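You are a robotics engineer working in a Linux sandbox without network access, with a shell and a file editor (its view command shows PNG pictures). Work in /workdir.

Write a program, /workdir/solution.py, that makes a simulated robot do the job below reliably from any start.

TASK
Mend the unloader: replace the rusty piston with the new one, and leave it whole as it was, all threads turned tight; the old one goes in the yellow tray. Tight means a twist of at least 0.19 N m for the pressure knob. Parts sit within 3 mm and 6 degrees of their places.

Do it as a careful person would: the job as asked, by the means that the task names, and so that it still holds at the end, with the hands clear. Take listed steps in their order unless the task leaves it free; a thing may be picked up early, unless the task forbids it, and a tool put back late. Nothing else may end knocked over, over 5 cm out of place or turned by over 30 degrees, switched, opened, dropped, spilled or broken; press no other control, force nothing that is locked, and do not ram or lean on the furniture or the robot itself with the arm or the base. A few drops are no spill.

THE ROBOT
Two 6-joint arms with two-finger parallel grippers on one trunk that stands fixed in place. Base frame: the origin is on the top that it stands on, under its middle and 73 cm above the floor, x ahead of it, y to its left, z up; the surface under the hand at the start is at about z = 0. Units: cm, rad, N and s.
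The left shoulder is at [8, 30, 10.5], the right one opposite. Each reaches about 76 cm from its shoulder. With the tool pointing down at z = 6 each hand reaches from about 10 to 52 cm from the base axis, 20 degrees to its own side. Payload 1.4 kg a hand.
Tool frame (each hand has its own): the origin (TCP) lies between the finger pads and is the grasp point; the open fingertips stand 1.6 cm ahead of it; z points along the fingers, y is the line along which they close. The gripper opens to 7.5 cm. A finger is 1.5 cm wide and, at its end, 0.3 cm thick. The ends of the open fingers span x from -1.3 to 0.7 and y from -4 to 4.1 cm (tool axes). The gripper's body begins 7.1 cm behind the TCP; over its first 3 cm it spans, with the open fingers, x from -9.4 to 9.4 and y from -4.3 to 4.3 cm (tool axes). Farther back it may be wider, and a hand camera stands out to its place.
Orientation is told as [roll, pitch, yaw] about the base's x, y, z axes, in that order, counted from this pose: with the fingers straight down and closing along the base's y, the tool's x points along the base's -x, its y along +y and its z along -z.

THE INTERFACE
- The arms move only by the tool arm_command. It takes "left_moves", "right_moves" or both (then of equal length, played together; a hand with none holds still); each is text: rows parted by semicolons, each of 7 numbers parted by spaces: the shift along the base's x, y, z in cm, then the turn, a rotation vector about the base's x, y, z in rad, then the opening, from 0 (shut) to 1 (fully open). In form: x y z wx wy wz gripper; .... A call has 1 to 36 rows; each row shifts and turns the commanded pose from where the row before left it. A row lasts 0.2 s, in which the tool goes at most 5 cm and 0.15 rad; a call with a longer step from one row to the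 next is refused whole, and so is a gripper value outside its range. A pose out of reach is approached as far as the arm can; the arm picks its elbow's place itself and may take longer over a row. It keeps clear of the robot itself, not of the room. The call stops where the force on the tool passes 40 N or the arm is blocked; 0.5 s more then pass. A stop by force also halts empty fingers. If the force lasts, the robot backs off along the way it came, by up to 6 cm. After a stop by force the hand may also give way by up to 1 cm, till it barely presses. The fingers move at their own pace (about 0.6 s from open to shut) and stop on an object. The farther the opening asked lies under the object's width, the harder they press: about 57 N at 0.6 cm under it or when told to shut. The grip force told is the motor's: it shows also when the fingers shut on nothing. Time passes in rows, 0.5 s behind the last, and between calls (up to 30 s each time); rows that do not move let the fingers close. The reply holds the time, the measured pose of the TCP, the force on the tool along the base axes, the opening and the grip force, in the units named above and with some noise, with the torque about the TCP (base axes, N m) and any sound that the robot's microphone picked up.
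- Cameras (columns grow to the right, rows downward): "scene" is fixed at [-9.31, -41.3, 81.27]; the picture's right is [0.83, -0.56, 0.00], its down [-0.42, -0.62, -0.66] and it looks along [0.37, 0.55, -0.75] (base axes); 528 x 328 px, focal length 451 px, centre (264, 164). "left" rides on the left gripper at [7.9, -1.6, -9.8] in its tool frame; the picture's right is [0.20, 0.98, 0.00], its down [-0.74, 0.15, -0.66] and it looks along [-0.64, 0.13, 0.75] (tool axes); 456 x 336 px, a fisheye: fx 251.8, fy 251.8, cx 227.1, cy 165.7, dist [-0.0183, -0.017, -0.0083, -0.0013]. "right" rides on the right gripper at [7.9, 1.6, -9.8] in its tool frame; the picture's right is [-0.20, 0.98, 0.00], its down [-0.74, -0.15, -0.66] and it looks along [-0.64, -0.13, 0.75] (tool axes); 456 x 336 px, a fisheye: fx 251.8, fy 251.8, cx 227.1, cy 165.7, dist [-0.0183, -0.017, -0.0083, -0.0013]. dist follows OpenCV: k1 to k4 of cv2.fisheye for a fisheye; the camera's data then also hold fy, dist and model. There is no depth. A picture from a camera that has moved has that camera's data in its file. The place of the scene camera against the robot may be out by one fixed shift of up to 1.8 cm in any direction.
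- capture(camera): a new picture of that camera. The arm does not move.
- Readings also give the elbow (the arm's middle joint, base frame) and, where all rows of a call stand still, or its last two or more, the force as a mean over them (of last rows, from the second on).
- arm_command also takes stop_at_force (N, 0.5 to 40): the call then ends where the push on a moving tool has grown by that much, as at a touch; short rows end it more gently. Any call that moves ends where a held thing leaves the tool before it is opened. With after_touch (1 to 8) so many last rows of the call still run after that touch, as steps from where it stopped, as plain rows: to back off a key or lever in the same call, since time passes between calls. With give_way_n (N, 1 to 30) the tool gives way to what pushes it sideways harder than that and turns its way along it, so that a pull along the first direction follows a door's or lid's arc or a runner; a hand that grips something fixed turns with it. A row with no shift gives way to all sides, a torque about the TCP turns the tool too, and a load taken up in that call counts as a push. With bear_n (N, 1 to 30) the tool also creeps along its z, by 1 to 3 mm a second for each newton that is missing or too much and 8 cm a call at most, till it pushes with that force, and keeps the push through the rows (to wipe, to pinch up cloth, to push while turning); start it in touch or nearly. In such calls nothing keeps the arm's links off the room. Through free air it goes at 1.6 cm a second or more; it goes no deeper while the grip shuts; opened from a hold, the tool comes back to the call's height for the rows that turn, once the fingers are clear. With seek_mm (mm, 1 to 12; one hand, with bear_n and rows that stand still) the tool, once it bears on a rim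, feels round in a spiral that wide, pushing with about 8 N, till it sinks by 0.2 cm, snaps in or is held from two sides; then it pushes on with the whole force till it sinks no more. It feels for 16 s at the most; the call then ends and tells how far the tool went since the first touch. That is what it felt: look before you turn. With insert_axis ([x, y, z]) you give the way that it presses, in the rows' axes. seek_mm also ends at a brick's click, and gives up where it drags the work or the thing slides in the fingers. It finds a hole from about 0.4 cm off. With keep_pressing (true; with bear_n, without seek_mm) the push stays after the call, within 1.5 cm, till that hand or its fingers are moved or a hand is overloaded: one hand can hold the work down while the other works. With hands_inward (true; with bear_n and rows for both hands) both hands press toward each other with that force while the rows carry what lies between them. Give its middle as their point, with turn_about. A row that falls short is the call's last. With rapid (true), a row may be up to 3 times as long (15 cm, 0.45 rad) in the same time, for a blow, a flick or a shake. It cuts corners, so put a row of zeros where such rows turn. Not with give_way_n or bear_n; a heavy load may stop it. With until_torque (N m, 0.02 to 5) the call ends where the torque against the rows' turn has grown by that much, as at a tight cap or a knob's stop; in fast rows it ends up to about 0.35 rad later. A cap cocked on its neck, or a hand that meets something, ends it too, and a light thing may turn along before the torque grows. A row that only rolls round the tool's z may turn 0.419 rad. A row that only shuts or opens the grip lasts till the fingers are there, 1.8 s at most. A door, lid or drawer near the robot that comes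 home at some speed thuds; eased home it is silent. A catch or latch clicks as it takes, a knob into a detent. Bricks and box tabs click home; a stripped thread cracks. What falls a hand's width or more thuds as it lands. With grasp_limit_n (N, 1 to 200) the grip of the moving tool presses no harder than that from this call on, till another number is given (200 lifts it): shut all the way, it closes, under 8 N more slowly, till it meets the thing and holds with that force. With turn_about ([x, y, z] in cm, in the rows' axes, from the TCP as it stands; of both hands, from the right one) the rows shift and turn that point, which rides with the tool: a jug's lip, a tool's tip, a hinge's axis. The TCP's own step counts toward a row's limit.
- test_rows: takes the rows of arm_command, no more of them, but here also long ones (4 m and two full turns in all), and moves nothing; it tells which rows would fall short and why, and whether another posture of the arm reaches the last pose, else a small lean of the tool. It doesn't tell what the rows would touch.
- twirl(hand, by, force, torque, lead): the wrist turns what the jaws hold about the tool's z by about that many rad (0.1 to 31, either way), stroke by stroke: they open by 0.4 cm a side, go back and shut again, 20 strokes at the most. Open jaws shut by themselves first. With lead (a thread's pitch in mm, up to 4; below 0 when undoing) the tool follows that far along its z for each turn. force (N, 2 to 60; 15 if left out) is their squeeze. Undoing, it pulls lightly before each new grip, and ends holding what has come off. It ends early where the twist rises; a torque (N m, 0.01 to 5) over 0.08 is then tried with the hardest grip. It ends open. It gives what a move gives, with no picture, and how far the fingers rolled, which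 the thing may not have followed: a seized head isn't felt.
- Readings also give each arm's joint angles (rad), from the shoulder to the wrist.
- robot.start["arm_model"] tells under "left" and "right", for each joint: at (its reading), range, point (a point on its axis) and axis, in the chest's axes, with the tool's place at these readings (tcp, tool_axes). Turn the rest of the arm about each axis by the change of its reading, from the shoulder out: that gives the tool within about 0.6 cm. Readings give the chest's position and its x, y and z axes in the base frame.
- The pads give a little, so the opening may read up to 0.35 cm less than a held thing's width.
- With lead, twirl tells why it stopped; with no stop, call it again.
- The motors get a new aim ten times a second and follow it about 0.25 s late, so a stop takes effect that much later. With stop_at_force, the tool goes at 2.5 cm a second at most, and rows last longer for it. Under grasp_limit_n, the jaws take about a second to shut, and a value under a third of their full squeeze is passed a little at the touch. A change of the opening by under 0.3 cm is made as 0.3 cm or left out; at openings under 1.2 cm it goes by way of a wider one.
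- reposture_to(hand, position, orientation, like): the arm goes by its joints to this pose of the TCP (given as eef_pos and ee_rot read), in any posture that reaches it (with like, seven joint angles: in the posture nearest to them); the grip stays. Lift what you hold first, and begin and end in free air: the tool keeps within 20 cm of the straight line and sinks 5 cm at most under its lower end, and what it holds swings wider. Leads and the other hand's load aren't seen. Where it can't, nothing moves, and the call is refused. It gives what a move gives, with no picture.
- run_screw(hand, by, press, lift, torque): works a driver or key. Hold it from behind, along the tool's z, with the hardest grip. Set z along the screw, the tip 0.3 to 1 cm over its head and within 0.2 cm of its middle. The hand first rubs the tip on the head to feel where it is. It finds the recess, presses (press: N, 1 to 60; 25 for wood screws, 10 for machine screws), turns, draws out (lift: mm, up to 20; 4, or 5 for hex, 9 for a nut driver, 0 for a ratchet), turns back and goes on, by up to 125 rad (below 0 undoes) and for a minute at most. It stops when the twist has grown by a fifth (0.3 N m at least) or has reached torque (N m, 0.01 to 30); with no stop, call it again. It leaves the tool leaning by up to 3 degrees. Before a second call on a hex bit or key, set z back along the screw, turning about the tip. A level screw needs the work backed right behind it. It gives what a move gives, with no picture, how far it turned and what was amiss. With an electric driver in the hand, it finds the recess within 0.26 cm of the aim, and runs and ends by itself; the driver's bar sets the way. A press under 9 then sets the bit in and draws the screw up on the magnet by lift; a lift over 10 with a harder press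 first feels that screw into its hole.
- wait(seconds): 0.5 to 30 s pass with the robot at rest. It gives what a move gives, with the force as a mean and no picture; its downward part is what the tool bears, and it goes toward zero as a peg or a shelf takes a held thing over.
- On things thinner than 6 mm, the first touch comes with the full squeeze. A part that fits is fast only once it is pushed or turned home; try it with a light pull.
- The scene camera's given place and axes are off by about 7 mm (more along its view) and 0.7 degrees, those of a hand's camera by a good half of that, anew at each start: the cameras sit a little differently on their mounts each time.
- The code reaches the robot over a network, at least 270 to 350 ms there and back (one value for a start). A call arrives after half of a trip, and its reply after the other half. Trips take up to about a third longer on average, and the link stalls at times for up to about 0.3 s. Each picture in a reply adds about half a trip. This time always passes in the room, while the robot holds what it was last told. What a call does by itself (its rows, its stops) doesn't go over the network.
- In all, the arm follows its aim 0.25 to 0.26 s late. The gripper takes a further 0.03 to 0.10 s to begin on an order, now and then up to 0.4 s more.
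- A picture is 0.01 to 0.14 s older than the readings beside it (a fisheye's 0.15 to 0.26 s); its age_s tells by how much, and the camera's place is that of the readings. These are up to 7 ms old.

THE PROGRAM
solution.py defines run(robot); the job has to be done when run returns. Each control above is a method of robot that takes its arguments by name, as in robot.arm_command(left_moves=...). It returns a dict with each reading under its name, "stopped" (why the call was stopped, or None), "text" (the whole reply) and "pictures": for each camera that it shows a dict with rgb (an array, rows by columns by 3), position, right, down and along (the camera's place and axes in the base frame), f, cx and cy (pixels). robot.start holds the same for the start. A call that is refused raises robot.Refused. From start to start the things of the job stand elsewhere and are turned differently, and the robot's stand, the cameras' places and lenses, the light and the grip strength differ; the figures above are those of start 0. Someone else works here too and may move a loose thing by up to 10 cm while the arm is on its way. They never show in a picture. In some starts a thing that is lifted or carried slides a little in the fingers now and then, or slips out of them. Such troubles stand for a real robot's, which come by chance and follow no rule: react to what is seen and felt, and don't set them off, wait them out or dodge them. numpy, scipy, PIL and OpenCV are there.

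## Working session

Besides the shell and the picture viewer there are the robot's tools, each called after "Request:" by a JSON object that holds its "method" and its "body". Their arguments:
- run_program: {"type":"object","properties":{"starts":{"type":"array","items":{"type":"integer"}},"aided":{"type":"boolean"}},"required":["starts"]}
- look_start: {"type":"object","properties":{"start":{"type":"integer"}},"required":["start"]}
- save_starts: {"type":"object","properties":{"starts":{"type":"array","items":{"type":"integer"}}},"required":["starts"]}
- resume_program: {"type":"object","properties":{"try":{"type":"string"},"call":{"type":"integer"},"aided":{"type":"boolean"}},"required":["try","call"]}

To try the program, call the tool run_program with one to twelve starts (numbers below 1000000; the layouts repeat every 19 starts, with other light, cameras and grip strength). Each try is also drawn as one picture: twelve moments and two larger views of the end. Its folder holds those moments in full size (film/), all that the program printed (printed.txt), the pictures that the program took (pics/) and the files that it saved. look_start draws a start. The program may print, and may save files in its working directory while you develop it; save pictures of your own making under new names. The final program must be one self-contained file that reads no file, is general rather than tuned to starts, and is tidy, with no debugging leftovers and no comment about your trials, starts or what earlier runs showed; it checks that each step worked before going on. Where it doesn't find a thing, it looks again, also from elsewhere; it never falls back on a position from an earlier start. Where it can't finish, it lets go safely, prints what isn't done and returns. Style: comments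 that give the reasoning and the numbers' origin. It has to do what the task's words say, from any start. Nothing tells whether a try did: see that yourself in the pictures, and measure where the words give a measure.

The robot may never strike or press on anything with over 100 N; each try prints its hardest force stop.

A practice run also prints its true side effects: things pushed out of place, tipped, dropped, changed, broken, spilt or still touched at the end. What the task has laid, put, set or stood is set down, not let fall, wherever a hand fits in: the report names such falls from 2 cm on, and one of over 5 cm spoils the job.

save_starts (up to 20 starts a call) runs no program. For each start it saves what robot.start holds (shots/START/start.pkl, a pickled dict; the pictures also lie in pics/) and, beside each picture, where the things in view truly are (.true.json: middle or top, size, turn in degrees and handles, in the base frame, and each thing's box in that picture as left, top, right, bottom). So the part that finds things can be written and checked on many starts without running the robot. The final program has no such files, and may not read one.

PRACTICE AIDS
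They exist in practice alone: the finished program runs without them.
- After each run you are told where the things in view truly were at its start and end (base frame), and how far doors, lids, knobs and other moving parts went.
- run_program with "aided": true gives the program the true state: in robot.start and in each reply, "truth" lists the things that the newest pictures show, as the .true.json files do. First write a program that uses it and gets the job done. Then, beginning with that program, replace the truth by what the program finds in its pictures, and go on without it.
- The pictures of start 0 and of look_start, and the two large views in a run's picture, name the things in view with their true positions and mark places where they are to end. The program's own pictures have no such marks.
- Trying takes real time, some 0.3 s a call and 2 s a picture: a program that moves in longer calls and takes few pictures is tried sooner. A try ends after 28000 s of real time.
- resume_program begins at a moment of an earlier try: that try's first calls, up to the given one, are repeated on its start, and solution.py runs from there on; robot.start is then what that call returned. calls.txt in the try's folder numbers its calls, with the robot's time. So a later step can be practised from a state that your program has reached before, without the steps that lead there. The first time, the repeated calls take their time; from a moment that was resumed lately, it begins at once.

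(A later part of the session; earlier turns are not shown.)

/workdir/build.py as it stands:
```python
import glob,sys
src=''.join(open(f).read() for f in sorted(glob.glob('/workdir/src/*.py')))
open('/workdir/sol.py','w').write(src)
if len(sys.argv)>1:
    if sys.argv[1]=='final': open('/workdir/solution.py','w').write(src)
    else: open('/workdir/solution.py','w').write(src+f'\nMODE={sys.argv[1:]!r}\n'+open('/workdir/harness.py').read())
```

View /workdir/v/a.png

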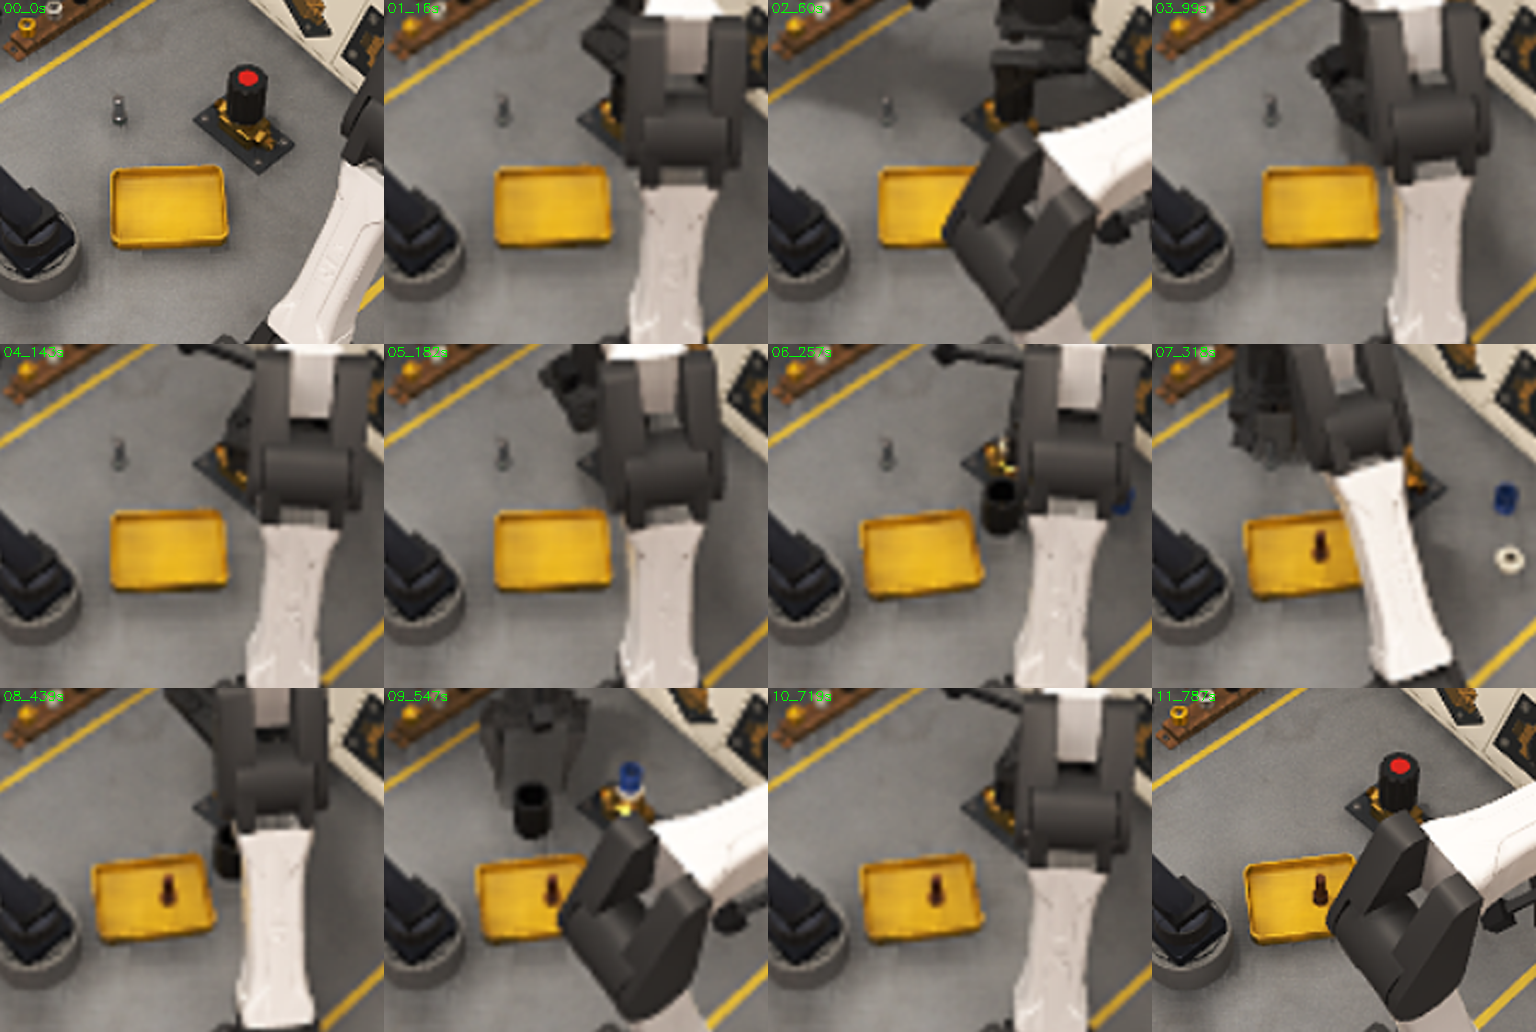

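```bash
cd /workdir && python build.py dev RANDOM=2 EARLY
```

```text
(no output)
```

Request:
{"method": "run_program", "body": {"starts": [246,236,312,313,314,315,316,317,318,319,320,321], "aided": true}}

```text
start 246: the program ran to its end; ended at 1017 s after 660 calls; force stops 0; side effects: none; picture: runs/051_start246/film.png
truly, at the start (base frame, cm): new piston middle [32.8, -9.6, 2.2], turned 102.0 degrees; pressure knob middle [34.5, 2.0, 7.4], turned -90.0 degrees; scrap top [22.3, -2.6, 0.4], turned -93.0 degrees; red spray tip middle [37.9, 31.5, 2.1], turned -90.0 degrees; green spray tip middle [42.3, 31.5, 2.1], turned -90.0 degrees; nozzle cone middle [35.5, -28.0, 3.4], turned -90.0 degrees; black spray tip middle [33.5, 31.5, 2.1], turned -90.0 degrees; rotor middle [38.5, -36.0, 1.9], turned -90.0 degrees; white spray tip middle [29.1, 31.5, 2.1], turned -90.0 degrees; gauze filter middle [29.5, -36.0, 1.3], turned -90.0 degrees; yellow spray tip middle [24.7, 31.5, 2.1], turned -90.0 degrees; nozzle inlet body middle [35.5, -47.0, 2.2], turned -90.0 degrees; hour meter middle [23.5, 39.0, 1.3], turned -102.0 degrees; control panel middle [37.0, 51.5, 2.3], turned -90.0 degrees; pressure gauge middle [23.3, 47.0, 1.4], turned -65.0 degrees; leaflet middle [57.6, 6.9, 13.3], turned -94.0 degrees
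truly, at the end (base frame, cm): pressure knob middle [34.5, 2.0, 7.4], turned -156.0 degrees; rusty piston middle [22.0, -2.6, 2.6], turned -141.0 degrees; scrap top [22.0, -2.5, 0.4], turned -92.0 degrees; yellow spray tip middle [24.7, 31.5, 2.1], turned -90.0 degrees; hour meter middle [23.5, 39.0, 1.3], turned -102.0 degrees; white spray tip middle [29.1, 31.5, 2.1], turned -90.0 degrees; gauze filter middle [29.5, -36.0, 1.3], turned -90.0 degrees; black spray tip middle [33.5, 31.5, 2.1], turned -90.0 degrees; pressure gauge middle [23.3, 47.0, 1.4], turned -65.0 degrees; nozzle cone middle [35.5, -28.0, 3.4], turned -90.0 degrees; red spray tip middle [37.9, 31.5, 2.1], turned -90.0 degrees; rotor middle [38.5, -36.0, 1.9], turned -90.0 degrees; nozzle inlet body middle [35.5, -47.0, 2.2], turned -90.0 degrees; soap knob middle [23.8, 53.9, 0.9], turned -130.0 degrees; green spray tip middle [42.3, 31.5, 2.1], turned -90.0 degrees; control panel middle [37.0, 51.5, 2.3], turned -90.0 degrees
['Done: the new piston is in the valve and the rusty one in the tray.', 'END', 'cpu 97 t 1016.8 calls 660']

start 236: the program ran to its end; ended at 630 s after 377 calls; force stops 0; side effects: none; picture: runs/051_start236/film.png
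truly, at the start (base frame, cm): new piston middle [37.0, -9.5, 2.2], turned 72.0 degrees; pressure knob middle [29.5, -3.0, 7.4], turned -90.0 degrees; scrap top [20.1, -16.1, 0.4], turned -68.0 degrees; green spray tip middle [37.3, 26.5, 2.1], turned -90.0 degrees; red spray tip middle [32.9, 26.5, 2.1], turned -90.0 degrees; nozzle cone middle [30.5, -33.0, 3.4], turned -90.0 degrees; black spray tip middle [28.5, 26.5, 2.1], turned -90.0 degrees; rotor middle [33.5, -41.0, 1.9], turned -90.0 degrees; white spray tip middle [24.1, 26.5, 2.1], turned -90.0 degrees; control panel middle [32.0, 46.5, 2.3], turned -90.0 degrees; gauze filter middle [24.5, -41.0, 1.3], turned -90.0 degrees; leaflet middle [57.9, 46.5, 13.3], turned -90.0 degrees; nozzle inlet body middle [30.5, -52.0, 2.2], turned -90.0 degrees; yellow tray middle [20.1, -16.1, 1.1], turned -68.0 degrees; pressure gauge middle [18.3, 42.0, 1.4], turned -65.0 degrees; leaflet middle [57.9, -52.0, 13.3], turned -90.0 degrees
truly, at the end (base frame, cm): new piston middle [29.5, -3.0, 5.2], turned 87.0 degrees; pressure knob middle [29.5, -3.0, 7.4], turned -68.0 degrees; rusty piston middle [20.0, -16.5, 2.6], turned -94.0 degrees; scrap top [20.1, -16.1, 0.4], turned -68.0 degrees; white spray tip middle [24.1, 26.5, 2.1], turned -90.0 degrees; nozzle cone middle [30.5, -33.0, 3.4], turned -90.0 degrees; black spray tip middle [28.5, 26.5, 2.1], turned -90.0 degrees; gauze filter middle [24.5, -41.0, 1.3], turned -90.0 degrees; rotor middle [33.5, -41.0, 1.9], turned -90.0 degrees; control panel middle [32.0, 46.5, 2.3], turned -90.0 degrees; yellow tray middle [20.1, -16.1, 1.1], turned -68.0 degrees; nozzle inlet body middle [30.5, -52.0, 2.2], turned -90.0 degrees; leaflet middle [57.9, 46.5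, 13.3], turned -90.0 degrees; leaflet middle [57.9, -52.0, 13.3], turned -90.0 degrees; leaflet middle [51.1, -3.2, 13.3], turned -87.0 degrees
['Done: the new piston is in the valve and the rusty one in the tray.', 'END', 'cpu 45 t 630.1 calls 377']

start 312: the program ran to its end; ended at 618 s after 401 calls; force stops 0; side effects: none; picture: runs/051_start312/film.png
truly, at the start (base frame, cm): new piston middle [37.0, -9.5, 2.2], turned 72.0 degrees; pressure knob middle [29.5, -3.0, 7.4], turned -90.0 degrees; scrap top [20.1, -16.1, 0.4], turned -68.0 degrees; green spray tip middle [37.3, 26.5, 2.1], turned -90.0 degrees; red spray tip middle [32.9, 26.5, 2.1], turned -90.0 degrees; nozzle cone middle [30.5, -33.0, 3.4], turned -90.0 degrees; black spray tip middle [28.5, 26.5, 2.1], turned -90.0 degrees; rotor middle [33.5, -41.0, 1.9], turned -90.0 degrees; white spray tip middle [24.1, 26.5, 2.1], turned -90.0 degrees; control panel middle [32.0, 46.5, 2.3], turned -90.0 degrees; gauze filter middle [24.5, -41.0, 1.3], turned -90.0 degrees; leaflet middle [57.9, 46.5, 13.3], turned -90.0 degrees; nozzle inlet body middle [30.5, -52.0, 2.2], turned -90.0 degrees; yellow tray middle [20.1, -16.1, 1.1], turned -68.0 degrees; pressure gauge middle [18.3, 42.0, 1.4], turned -65.0 degrees; leaflet middle [57.9, -52.0, 13.3], turned -90.0 degrees
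truly, at the end (base frame, cm): new piston middle [29.5, -3.0, 5.2], turned 86.0 degrees; pressure knob middle [29.5, -3.0, 7.4], turned 122.0 degrees; rusty piston middle [20.0, -16.3, 2.6], turned -94.0 degrees; scrap top [20.1, -16.1, 0.4], turned -68.0 degrees; white spray tip middle [24.1, 26.5, 2.1], turned -90.0 degrees; nozzle cone middle [30.5, -33.0, 3.4], turned -90.0 degrees; black spray tip middle [28.5, 26.5, 2.1], turned -90.0 degrees; gauze filter middle [24.5, -41.0, 1.3], turned -90.0 degrees; red spray tip middle [32.9, 26.5, 2.1], turned -90.0 degrees; rotor middle [33.5, -41.0, 1.9], turned -90.0 degrees; green spray tip middle [37.3, 26.5, 2.1], turned -90.0 degrees; control panel middle [32.0, 46.5, 2.3], turned -90.0 degrees; yellow tray middle [20.1, -16.1, 1.1], turned -68.0 degrees; nozzle inlet body middle [30.5, -52.0, 2.2], turned -90.0 degrees; leaflet middle [57.9, 46.5, 13.3], turned -90.0 degrees; leaflet middle [57.9, -52.0, 13.3], turned -90.0 degrees
['Done: the new piston is in the valve and the rusty one in the tray.', 'END', 'cpu 54 t 618.0 calls 401']

start 313: the program ran to its end; ended at 624 s after 390 calls; force stops 0; side effects: none; picture: runs/051_start313/film.png
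truly, at the start (base frame, cm): new piston middle [30.1, 21.5, 2.2], turned -157.0 degrees; pressure knob middle [29.5, 7.0, 7.4], turned -90.0 degrees; scrap top [19.4, -1.7, 0.4], turned -155.0 degrees; rotor middle [33.5, -31.0, 1.9], turned -90.0 degrees; black spray tip middle [28.5, 36.5, 2.1], turned -90.0 degrees; red spray tip middle [32.9, 36.5, 2.1], turned -90.0 degrees; white spray tip middle [24.1, 36.5, 2.1], turned -90.0 degrees; green spray tip middle [37.3, 36.5, 2.1], turned -90.0 degrees; nozzle cone middle [30.5, -23.0, 3.4], turned -90.0 degrees; yellow spray tip middle [19.7, 36.5, 2.1], turned -90.0 degrees; nozzle inlet body middle [30.5, -42.0, 2.2], turned -90.0 degrees; gauze filter middle [24.5, -31.0, 1.3], turned -90.0 degrees; leaflet middle [57.9, -42.0, 13.3], turned -90.0 degrees; hour meter middle [18.5, 44.0, 1.3], turned -102.0 degrees; pressure gauge middle [18.3, 52.0, 1.4], turned -65.0 degrees; control panel middle [32.0, 56.5, 2.3], turned -90.0 degrees
truly, at the end (base frame, cm): pressure knob middle [29.5, 7.0, 7.4], turned -160.0 degrees; rusty piston middle [19.5, -2.0, 2.6], turned -126.0 degrees; scrap top [19.4, -1.7, 0.4], turned -155.0 degrees; yellow spray tip middle [19.7, 36.5, 2.1], turned -90.0 degrees; white spray tip middle [24.1, 36.5, 2.1], turned -90.0 degrees; gauze filter middle [24.5, -31.0, 1.3], turned -90.0 degrees; black spray tip middle [28.5, 36.5, 2.1], turned -90.0 degrees; red spray tip middle [32.9, 36.5, 2.1], turned -90.0 degrees; hour meter middle [18.5, 44.0, 1.3], turned -102.0 degrees; nozzle cone middle [30.5, -23.0, 3.4], turned -90.0 degrees; nozzle inlet body middle [30.5, -42.0, 2.2], turned -90.0 degrees; rotor middle [33.5, -31.0, 1.9], turned -90.0 degrees; green spray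 tip middle [37.3, 36.5, 2.1], turned -90.0 degrees; pressure gauge middle [18.3, 52.0, 1.4], turned -65.0 degrees; control panel middle [32.0, 56.5, 2.3], turned -90.0 degrees; soap knob middle [18.8, 58.9, 0.9], turned -130.0 degrees
['Done: the new piston is in the valve and the rusty one in the tray.', 'END', 'cpu 47 t 623.8 calls 390']

start 314: the program ran to its end; ended at 783 s after 457 calls; force stops 0; side effects: none; picture: runs/051_start314/film.png
truly, at the start (base frame, cm): new piston middle [40.1, -10.4, 2.2], turned 129.0 degrees; pressure knob middle [34.5, 2.0, 7.4], turned -90.0 degrees; scrap top [20.7, 13.9, 0.4], turned 5.0 degrees; red spray tip middle [37.9, 31.5, 2.1], turned -90.0 degrees; green spray tip middle [42.3, 31.5, 2.1], turned -90.0 degrees; nozzle cone middle [35.5, -28.0, 3.4], turned -90.0 degrees; black spray tip middle [33.5, 31.5, 2.1], turned -90.0 degrees; rotor middle [38.5, -36.0, 1.9], turned -90.0 degrees; white spray tip middle [29.1, 31.5, 2.1], turned -90.0 degrees; gauze filter middle [29.5, -36.0, 1.3], turned -90.0 degrees; yellow spray tip middle [24.7, 31.5, 2.1], turned -90.0 degrees; nozzle inlet body middle [35.5, -47.0, 2.2], turned -90.0 degrees; hour meter middle [23.5, 39.0, 1.3], turned -102.0 degrees; control panel middle [37.0, 51.5, 2.3], turned -90.0 degrees; pressure gauge middle [23.3, 47.0, 1.4], turned -65.0 degrees; yellow tray middle [20.7, 13.9, 1.1], turned 5.0 degrees
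truly, at the end (base frame, cm): pressure knob middle [34.5, 2.0, 7.4], turned 68.0 degrees; rusty piston middle [20.6, 14.4, 2.6], turned -76.0 degrees; scrap top [20.7, 13.9, 0.4], turned 5.0 degrees; yellow spray tip middle [24.7, 31.5, 2.1], turned -90.0 degrees; white spray tip middle [29.1, 31.5, 2.1], turned -90.0 degrees; hour meter middle [23.5, 39.0, 1.3], turned -102.0 degrees; gauze filter middle [29.5, -36.0, 1.3], turned -90.0 degrees; black spray tip middle [33.5, 31.5, 2.1], turned -90.0 degrees; nozzle cone middle [35.5, -28.0, 3.4], turned -90.0 degrees; pressure gauge middle [23.3, 47.0, 1.4], turned -65.0 degrees; red spray tip middle [37.9, 31.5, 2.1], turned -90.0 degrees; rotor middle [38.5, -36.0, 1.9], turned -90.0 degrees; nozzle inlet body middle [35.5, -47.0, 2.2], turned -90.0 degrees; yellow tray middle [20.7, 13.9, 1.1], turned 5.0 degrees; green spray tip middle [42.3, 31.5, 2.1], turned -90.0 degrees; control panel middle [37.0, 51.5, 2.3], turned -90.0 degrees
['Done: the new piston is in the valve and the rusty one in the tray.', 'END', 'cpu 73 t 782.9 calls 457']

start 315: the program ran to its end; ended at 1343 s after 582 calls; force stops 0; side effects: none; picture: runs/051_start315/film.png
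truly, at the start (base frame, cm): new piston middle [10.4, 17.2, 2.2], turned -50.0 degrees; pressure knob middle [24.5, 12.0, 7.4], turned -90.0 degrees; scrap top [20.9, -4.9, 0.4], turned -92.0 degrees; leaflet middle [52.9, -37.0, 13.3], turned -90.0 degrees; rotor middle [28.5, -26.0, 1.9], turned -90.0 degrees; green spray tip middle [32.3, 41.5, 2.1], turned -90.0 degrees; nozzle inlet body middle [25.5, -37.0, 2.2], turned -90.0 degrees; red spray tip middle [27.9, 41.5, 2.1], turned -90.0 degrees; nozzle cone middle [25.5, -18.0, 3.4], turned -90.0 degrees; leaflet middle [48.7, 11.0, 13.3], turned -98.0 degrees; black spray tip middle [23.5, 41.5, 2.1], turned -90.0 degrees; yellow tray middle [20.9, -4.9, 1.1], turned -92.0 degrees; hour meter middle [13.5, 49.0, 1.3], turned -102.0 degrees; leaflet middle [52.9, 61.5, 13.3], turned -90.0 degrees; control panel middle [27.0, 61.5, 2.3], turned -90.0 degrees; pressure gauge middle [13.3, 57.0, 1.4], turned -65.0 degrees
truly, at the end (base frame, cm): pressure knob middle [24.5, 12.0, 7.4], turned 108.0 degrees; rusty piston middle [21.6, -5.6, 2.6], turned -111.0 degrees; scrap top [20.9, -4.9, 0.4], turned -92.0 degrees; nozzle inlet body middle [25.5, -37.0, 2.2], turned -90.0 degrees; black spray tip middle [23.5, 41.5, 2.1], turned -90.0 degrees; white spray tip middle [19.1, 41.5, 2.1], turned -90.0 degrees; gauze filter middle [19.5, -26.0, 1.3], turned -90.0 degrees; red spray tip middle [27.9, 41.5, 2.1], turned -90.0 degrees; yellow spray tip middle [14.7, 41.5, 2.1], turned -90.0 degrees; rotor middle [28.5, -26.0, 1.9], turned -90.0 degrees; green spray tip middle [32.3, 41.5, 2.1], turned -90.0 degrees; nozzle cone middle [25.5, -18.0, 3.4], turned -90.0 degrees; hour meter middle [13.5, 49.0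, 1.3], turned -102.0 degrees; pressure gauge middle [13.3, 57.0, 1.4], turned -65.0 degrees; yellow tray middle [20.9, -4.9, 1.1], turned -92.0 degrees; control panel middle [27.0, 61.5, 2.3], turned -90.0 degrees
['Done: the new piston is in the valve and the rusty one in the tray.', 'END', 'cpu 449 t 1343.3 calls 582']

start 316: the program ran to its end; ended at 599 s after 363 calls; force stops 0; side effects: none; picture: runs/051_start316/film.png
truly, at the start (base frame, cm): new piston middle [29.2, 4.3, 2.2], turned 32.0 degrees; pressure knob middle [34.5, 2.0, 7.4], turned -90.0 degrees; scrap top [26.9, -11.2, 0.4], turned -87.0 degrees; red spray tip middle [37.9, 31.5, 2.1], turned -90.0 degrees; green spray tip middle [42.3, 31.5, 2.1], turned -90.0 degrees; nozzle cone middle [35.5, -28.0, 3.4], turned -90.0 degrees; black spray tip middle [33.5, 31.5, 2.1], turned -90.0 degrees; rotor middle [38.5, -36.0, 1.9], turned -90.0 degrees; white spray tip middle [29.1, 31.5, 2.1], turned -90.0 degrees; gauze filter middle [29.5, -36.0, 1.3], turned -90.0 degrees; yellow spray tip middle [24.7, 31.5, 2.1], turned -90.0 degrees; nozzle inlet body middle [35.5, -47.0, 2.2], turned -90.0 degrees; hour meter middle [23.5, 39.0, 1.3], turned -102.0 degrees; control panel middle [37.0, 51.5, 2.3], turned -90.0 degrees; yellow tray middle [26.9, -11.2, 1.1], turned -87.0 degrees; pressure gauge middle [23.3, 47.0, 1.4], turned -65.0 degrees
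truly, at the end (base frame, cm): pressure knob middle [34.5, 2.0, 7.4], turned 44.0 degrees; rusty piston middle [27.1, -11.6, 2.6], turned -159.0 degrees; scrap top [26.9, -11.2, 0.4], turned -87.0 degrees; yellow spray tip middle [24.7, 31.5, 2.1], turned -90.0 degrees; hour meter middle [23.5, 39.0, 1.3], turned -102.0 degrees; white spray tip middle [29.1, 31.5, 2.1], turned -90.0 degrees; gauze filter middle [29.5, -36.0, 1.3], turned -90.0 degrees; black spray tip middle [33.5, 31.5, 2.1], turned -90.0 degrees; nozzle cone middle [35.5, -28.0, 3.4], turned -90.0 degrees; red spray tip middle [37.9, 31.5, 2.1], turned -90.0 degrees; rotor middle [38.5, -36.0, 1.9], turned -90.0 degrees; nozzle inlet body middle [35.5, -47.0, 2.2], turned -90.0 degrees; green spray tip middle [42.3, 31.5, 2.1], turned -90.0 degrees; yellow tray middle [26.9, -11.2, 1.1], turned -87.0 degrees; control panel middle [37.0, 51.5, 2.3], turned -90.0 degrees; leaflet middle [62.9, -47.0, 13.3], turned -90.0 degrees
['Done: the new piston is in the valve and the rusty one in the tray.', 'END', 'cpu 40 t 599.0 calls 363']

start 317: the program ran to its end; ended at 746 s after 471 calls; force stops 0; side effects: none; picture: runs/051_start317/film.png
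truly, at the start (base frame, cm): pressure knob middle [29.5, -3.0, 7.4], turned -90.0 degrees; scrap top [26.5, -16.8, 0.4], turned -89.0 degrees; green spray tip middle [37.3, 26.5, 2.1], turned -90.0 degrees; red spray tip middle [32.9, 26.5, 2.1], turned -90.0 degrees; nozzle cone middle [30.5, -33.0, 3.4], turned -90.0 degrees; black spray tip middle [28.5, 26.5, 2.1], turned -90.0 degrees; rotor middle [33.5, -41.0, 1.9], turned -90.0 degrees; white spray tip middle [24.1, 26.5, 2.1], turned -90.0 degrees; control panel middle [32.0, 46.5, 2.3], turned -90.0 degrees; yellow tray middle [26.5, -16.8, 1.1], turned -89.0 degrees; gauze filter middle [24.5, -41.0, 1.3], turned -90.0 degrees; hour meter middle [18.5, 34.0, 1.3], turned -102.0 degrees; leaflet middle [57.9, 46.5, 13.3], turned -90.0 degrees; nozzle inlet body middle [30.5, -52.0, 2.2], turned -90.0 degrees; pressure gauge middle [18.3, 42.0, 1.4], turned -65.0 degrees; leaflet middle [57.9, -52.0, 13.3], turned -90.0 degrees
truly, at the end (base frame, cm): new piston middle [29.5, -3.0, 5.2], turned 165.0 degrees; piston guide middle [29.5, -3.0, 5.9], turned -88.0 degrees; blue spring middle [29.5, -2.9, 8.1], turned -90.0 degrees; pressure knob middle [29.5, -3.0, 7.4], turned 98.0 degrees; rusty piston middle [26.2, -16.6, 2.6], turned -111.0 degrees; scrap top [26.5, -16.8, 0.4], turned -89.0 degrees; yellow spray tip middle [19.7, 26.5, 2.1], turned -90.0 degrees; white spray tip middle [24.1, 26.5, 2.1], turned -90.0 degrees; nozzle cone middle [30.5, -33.0, 3.4], turned -90.0 degrees; black spray tip middle [28.5, 26.5, 2.1], turned -90.0 degrees; gauze filter middle [24.5, -41.0, 1.3], turned -90.0 degrees; red spray tip middle [32.9, 26.5, 2.1], turned -90.0 degrees; rotor middle [33.5,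 -41.0, 1.9], turned -90.0 degrees; control panel middle [32.0, 46.5, 2.3], turned -90.0 degrees; yellow tray middle [26.5, -16.8, 1.1], turned -89.0 degrees; nozzle inlet body middle [30.5, -52.0, 2.2], turned -90.0 degrees
['Done: the new piston is in the valve and the rusty one in the tray.', 'END', 'cpu 58 t 746.2 calls 471']

start 318: the program ran to its end; ended at 690 s after 396 calls; force stops 0; side effects: none; picture: runs/051_start318/film.png
truly, at the start (base frame, cm): new piston middle [29.7, 26.5, 2.2], turned -135.0 degrees; pressure knob middle [34.5, 12.0, 7.4], turned -90.0 degrees; scrap top [35.1, -5.6, 0.4], turned -123.0 degrees; rotor middle [38.5, -26.0, 1.9], turned -90.0 degrees; nozzle inlet body middle [35.5, -37.0, 2.2], turned -90.0 degrees; red spray tip middle [37.9, 41.5, 2.1], turned -90.0 degrees; green spray tip middle [42.3, 41.5, 2.1], turned -90.0 degrees; nozzle cone middle [35.5, -18.0, 3.4], turned -90.0 degrees; gauze filter middle [29.5, -26.0, 1.3], turned -90.0 degrees; black spray tip middle [33.5, 41.5, 2.1], turned -90.0 degrees; white spray tip middle [29.1, 41.5, 2.1], turned -90.0 degrees; yellow spray tip middle [24.7, 41.5, 2.1], turned -90.0 degrees; leaflet middle [62.9, -37.0, 13.3], turned -90.0 degrees; leaflet middle [57.8, 9.6, 13.3], turned -98.0 degrees; yellow tray middle [35.1, -5.6, 1.1], turned -123.0 degrees; hour meter middle [23.5, 49.0, 1.3], turned -102.0 degrees
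truly, at the end (base frame, cm): pressure knob middle [34.5, 12.0, 7.4], turned -106.0 degrees; rusty piston middle [35.5, -6.4, 2.6], turned -84.0 degrees; scrap top [35.1, -5.6, 0.4], turned -123.0 degrees; yellow spray tip middle [24.7, 41.5, 2.1], turned -90.0 degrees; white spray tip middle [29.1, 41.5, 2.1], turned -90.0 degrees; gauze filter middle [29.5, -26.0, 1.3], turned -90.0 degrees; black spray tip middle [33.5, 41.5, 2.1], turned -90.0 degrees; nozzle inlet body middle [35.5, -37.0, 2.2], turned -90.0 degrees; hour meter middle [23.5, 49.0, 1.3], turned -102.0 degrees; red spray tip middle [37.9, 41.5, 2.1], turned -90.0 degrees; rotor middle [38.5, -26.0, 1.9], turned -90.0 degrees; nozzle cone middle [35.5, -18.0, 3.4], turned -90.0 degrees; green spray tip middle [42.3, 41.5, 2.1], turned -90.0 degrees; pressure gauge middle [23.3, 57.0, 1.4], turned -65.0 degrees; yellow tray middle [35.1, -5.6, 1.1], turned -123.0 degrees; soap knob middle [23.8, 63.9, 0.9], turned -130.0 degrees
['Done: the new piston is in the valve and the rusty one in the tray.', 'END', 'cpu 66 t 689.8 calls 396']

start 319: the program ran to its end; ended at 780 s after 458 calls; force stops 0; side effects: none; picture: runs/051_start319/film.png
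truly, at the start (base frame, cm): new piston middle [16.4, 16.7, 2.2], turned 120.0 degrees; pressure knob middle [24.5, -3.0, 7.4], turned -90.0 degrees; scrap top [23.7, -20.6, 0.4], turned -68.0 degrees; green spray tip middle [32.3, 26.5, 2.1], turned -90.0 degrees; red spray tip middle [27.9, 26.5, 2.1], turned -90.0 degrees; nozzle cone middle [25.5, -33.0, 3.4], turned -90.0 degrees; black spray tip middle [23.5, 26.5, 2.1], turned -90.0 degrees; rotor middle [28.5, -41.0, 1.9], turned -90.0 degrees; leaflet middle [52.9, 46.5, 13.3], turned -90.0 degrees; yellow tray middle [23.7, -20.6, 1.1], turned -68.0 degrees; control panel middle [27.0, 46.5, 2.3], turned -90.0 degrees; white spray tip middle [19.1, 26.5, 2.1], turned -90.0 degrees; leaflet middle [50.5, -7.3, 13.3], turned -91.0 degrees; gauze filter middle [19.5, -41.0, 1.3], turned -90.0 degrees; leaflet middle [52.9, -52.0, 13.3], turned -90.0 degrees; nozzle inlet body middle [25.5, -52.0, 2.2], turned -90.0 degrees
truly, at the end (base frame, cm): new piston middle [24.5, -3.0, 5.2], turned -27.0 degrees; piston guide middle [24.5, -3.0, 5.9], turned 148.0 degrees; pressure knob middle [24.5, -3.0, 7.4], turned 70.0 degrees; rusty piston middle [24.0, -20.7, 2.6], turned -101.0 degrees; scrap top [23.7, -20.6, 0.4], turned -68.0 degrees; nozzle cone middle [25.5, -33.0, 3.4], turned -90.0 degrees; black spray tip middle [23.5, 26.5, 2.1], turned -90.0 degrees; white spray tip middle [19.1, 26.5, 2.1], turned -90.0 degrees; red spray tip middle [27.9, 26.5, 2.1], turned -90.0 degrees; yellow spray tip middle [14.7, 26.5, 2.1], turned -90.0 degrees; hour meter middle [13.5, 34.0, 1.3], turned -102.0 degrees; gauze filter middle [19.5, -41.0, 1.3], turned -90.0 degrees; rotor middle [28.5, -41.0,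 1.9], turned -90.0 degrees; green spray tip middle [32.3, 26.5, 2.1], turned -90.0 degrees; pressure gauge middle [13.3, 42.0, 1.4], turned -65.0 degrees; control panel middle [27.0, 46.5, 2.3], turned -90.0 degrees
['Done: the new piston is in the valve and the rusty one in the tray.', 'END', 'cpu 117 t 779.9 calls 458']

start 320: the program ran to its end; ended at 1136 s after 569 calls; force stops 0; side effects: none; picture: runs/051_start320/film.png
truly, at the start (base frame, cm): new piston middle [22.2, 11.9, 2.2], turned -51.0 degrees; pressure knob middle [29.5, -3.0, 7.4], turned -90.0 degrees; scrap top [18.5, -10.3, 0.4], turned -78.0 degrees; green spray tip middle [37.3, 26.5, 2.1], turned -90.0 degrees; red spray tip middle [32.9, 26.5, 2.1], turned -90.0 degrees; nozzle cone middle [30.5, -33.0, 3.4], turned -90.0 degrees; black spray tip middle [28.5, 26.5, 2.1], turned -90.0 degrees; rotor middle [33.5, -41.0, 1.9], turned -90.0 degrees; white spray tip middle [24.1, 26.5, 2.1], turned -90.0 degrees; control panel middle [32.0, 46.5, 2.3], turned -90.0 degrees; gauze filter middle [24.5, -41.0, 1.3], turned -90.0 degrees; hour meter middle [18.5, 34.0, 1.3], turned -102.0 degrees; leaflet middle [57.9, 46.5, 13.3], turned -90.0 degrees; nozzle inlet body middle [30.5, -52.0, 2.2], turned -90.0 degrees; pressure gauge middle [18.3, 42.0, 1.4], turned -65.0 degrees; leaflet middle [57.9, -52.0, 13.3], turned -90.0 degrees
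truly, at the end (base frame, cm): new piston middle [29.5, -3.0, 5.2], turned 70.0 degrees; piston guide middle [29.5, -3.0, 5.9], turned -121.0 degrees; blue spring middle [29.5, -3.0, 8.1], turned -107.0 degrees; pressure knob middle [29.5, -3.0, 7.4], turned 107.0 degrees; rusty piston middle [18.0, -10.5, 2.6], turned -80.0 degrees; scrap top [18.5, -10.3, 0.4], turned -78.0 degrees; yellow spray tip middle [19.7, 26.5, 2.1], turned -90.0 degrees; hour meter middle [18.5, 34.0, 1.3], turned -102.0 degrees; white spray tip middle [24.1, 26.5, 2.1], turned -90.0 degrees; nozzle cone middle [30.5, -33.0, 3.4], turned -90.0 degrees; black spray tip middle [28.5, 26.5, 2.1], turned -90.0 degrees; gauze filter middle [24.5, -41.0, 1.3], turned -90.0 degrees; pressure gauge middle [18.3, 42.0, 1.4], turned -65.0 degrees; red spray tip middle [32.9, 26.5, 2.1], turned -90.0 degrees; rotor middle [33.5, -41.0, 1.9], turned -90.0 degrees; green spray tip middle [37.3, 26.5, 2.1], turned -90.0 degrees
['Done: the new piston is in the valve and the rusty one in the tray.', 'END', 'cpu 243 t 1136.2 calls 569']

start 321: the program ran to its end; ended at 791 s after 514 calls; force stops 0; side effects: none; picture: runs/051_start321/film.png
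truly, at the start (base frame, cm): new piston middle [25.0, -9.2, 2.2], turned 63.0 degrees; pressure knob middle [29.5, -3.0, 7.4], turned -90.0 degrees; scrap top [32.8, 14.8, 0.4], turned -148.0 degrees; green spray tip middle [37.3, 26.5, 2.1], turned -90.0 degrees; red spray tip middle [32.9, 26.5, 2.1], turned -90.0 degrees; nozzle cone middle [30.5, -33.0, 3.4], turned -90.0 degrees; black spray tip middle [28.5, 26.5, 2.1], turned -90.0 degrees; rotor middle [33.5, -41.0, 1.9], turned -90.0 degrees; white spray tip middle [24.1, 26.5, 2.1], turned -90.0 degrees; yellow tray middle [32.8, 14.8, 1.1], turned -148.0 degrees; control panel middle [32.0, 46.5, 2.3], turned -90.0 degrees; gauze filter middle [24.5, -41.0, 1.3], turned -90.0 degrees; yellow spray tip middle [19.7, 26.5, 2.1], turned -90.0 degrees; hour meter middle [18.5, 34.0, 1.3], turned -102.0 degrees; leaflet middle [57.9, 46.5, 13.3], turned -90.0 degrees; nozzle inlet body middle [30.5, -52.0, 2.2], turned -90.0 degrees
truly, at the end (base frame, cm): new piston middle [29.5, -3.0, 5.2], turned 63.0 degrees; pressure knob middle [29.5, -3.0, 7.4], turned -37.0 degrees; rusty piston middle [31.8, 12.9, 2.6], turned -4.0 degrees; scrap top [32.8, 14.8, 0.4], turned -148.0 degrees; hour meter middle [18.5, 34.0, 1.3], turned -102.0 degrees; yellow spray tip middle [19.7, 26.5, 2.1], turned -90.0 degrees; white spray tip middle [24.1, 26.5, 2.1], turned -90.0 degrees; nozzle cone middle [30.5, -33.0, 3.4], turned -90.0 degrees; black spray tip middle [28.5, 26.5, 2.1], turned -90.0 degrees; gauze filter middle [24.5, -41.0, 1.3], turned -90.0 degrees; pressure gauge middle [18.3, 42.0, 1.4], turned -65.0 degrees; red spray tip middle [32.9, 26.5, 2.1], turned -90.0 degrees; rotor middle [33.5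, -41.0, 1.9], turned -90.0 degrees; soap knob middle [18.8, 48.9, 0.9], turned -130.0 degrees; control panel middle [32.0, 46.5, 2.3], turned -90.0 degrees; green spray tip middle [37.3, 26.5, 2.1], turned -90.0 degrees
['Done: the new piston is in the valve and the rusty one in the tray.', 'END', 'cpu 72 t 791.1 calls 514']
```

```bash
cd /workdir && cp final_050.py solution.py; for d in runs/051_start*; do echo "== ${d##*start}: $(grep -E 'DROP' $d/out.txt | sed 's/  DROP //' | tr '\n' ';')"; grep -v -E '^( |>)' $d/out.txt | grep -v -E 'END|Done|cpu' | cut -c1-110 | sort | uniq -c | tr -s ' ' | tr '\n' '|'; echo; done; grep -h '!!' runs/051_start*/out.txt | grep -v thud | cut -c1-220 | head -20
```

```text
== 236: lifting knob 9 of 10;lifting rusty piston 5 of 7;
 1 The knob holds 0.63 N m after 4.01 turns.| 1 The knob was dropped on purpose.| 1 The rusty piston was dropped on purpose.|
== 246: moving guide bench 3 of 15;lifting rusty piston 3 of 7;
 1 The guide was dropped on purpose.| 1 The knob holds 0.82 N m after 4.00 turns.| 1 The rusty piston was dropped on purpose.|
== 312: moving spring valve 0 of 15;moving knob valve 5 of 24;
 1 The knob holds 0.77 N m after 4.01 turns.| 1 The knob was dropped on purpose.| 1 The spring was dropped on purpose.|
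== 313: moving rusty piston tray 0 of 14;moving guide valve 1 of 18;
 1 The guide was dropped on purpose.| 1 The knob holds 0.60 N m after 4.00 turns.| 1 The rusty piston was dropped on purpose.|
== 314: moving guide valve 5 of 15;moving knob valve 6 of 28;
 1 The guide was dropped on purpose.| 1 The knob holds 0.84 N m after 4.01 turns.| 1 The knob was dropped on purpose.|
== 315: moving guide bench 4 of 16;moving guide valve 0 of 22;
 2 The guide was dropped on purpose.| 1 The knob holds 0.72 N m after 4.00 turns.|
== 316: lifting guide 5 of 7;lifting rusty piston 4 of 7;
 1 The guide was dropped on purpose.| 1 The knob holds 0.75 N m after 3.99 turns.| 1 The rusty piston was dropped on purpose.|
== 317: moving rusty piston tray 0 of 13;moving new piston valve 3 of 14;
 1 The knob holds 0.65 N m after 4.02 turns.| 1 The new piston was dropped on purpose.| 1 The rusty piston was dropped on purpose.|
== 318: lifting knob 7 of 10;moving spring valve 1 of 15;
 1 The knob holds 0.72 N m after 3.99 turns.| 1 The knob was dropped on purpose.| 1 The spring was dropped on purpose.|
== 319: moving new piston valve 4 of 18;moving knob valve 5 of 21;
 1 The guide has slipped out of the fingers.| 1 The knob holds 0.74 N m after 4.01 turns.| 1 The knob was dropped on purpose.| 1 The new piston was dropped on purpose.|
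== 320: moving new piston valve 4 of 16;moving guide valve 1 of 17;
 1 The guide was dropped on purpose.| 1 The knob holds 0.70 N m after 4.01 turns.| 1 The new piston was dropped on purpose.|
== 321: lifting knob 9 of 10;moving new piston valve 2 of 13;
 1 The knob holds 0.56 N m after 4.01 turns.| 1 The knob was dropped on purpose.| 1 The new piston has slipped out of the fingers.| 1 The new piston was dropped on purpose.|
   #177 t420.5 r n36 [7.81, 16.5, 12.75] [-0.19, -0.117, 2.74] F[-0.6, 1.6, 0.3] Tz-0.02 op7.5  !! [('right hand out of reach, approached as far as the arm can', 'row 34 (row 34: the arm would meet the other arm; short b
   #145 t250.7 r n7 [15.97, -9.86, 6.18] [0.032, -0.023, -0.574] F[-0.9, -0.8, -1.1] Tz-0.04 op0.0 !! stopped in row 5 (right hand): the held thing left the tool; the commanded pose is now the measured one 
   #366 t797.0 l n36 [8.47, -15.08, 13.06] [0.136, -0.075, -2.637] F[0.8, 2.4, -0.6] Tz-0.01 op7.46  !! [('left hand out of reach, approached as far as the arm can', 'row 33 (row 33: the arm would meet the other arm; sho
   #257 t400.9 r n15 [19.91, -14.77, 8.64] [0.021, 0.009, 0.721] F[-1.2, 0.8, -1.5] Tz0.03 op0.0 !! stopped in row 6 (right hand): the held thing left the tool; the commanded pose is now the measured one 
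```

```bash
cd /workdir && cmp solution.py sol.py && echo same
```

```text
same
```

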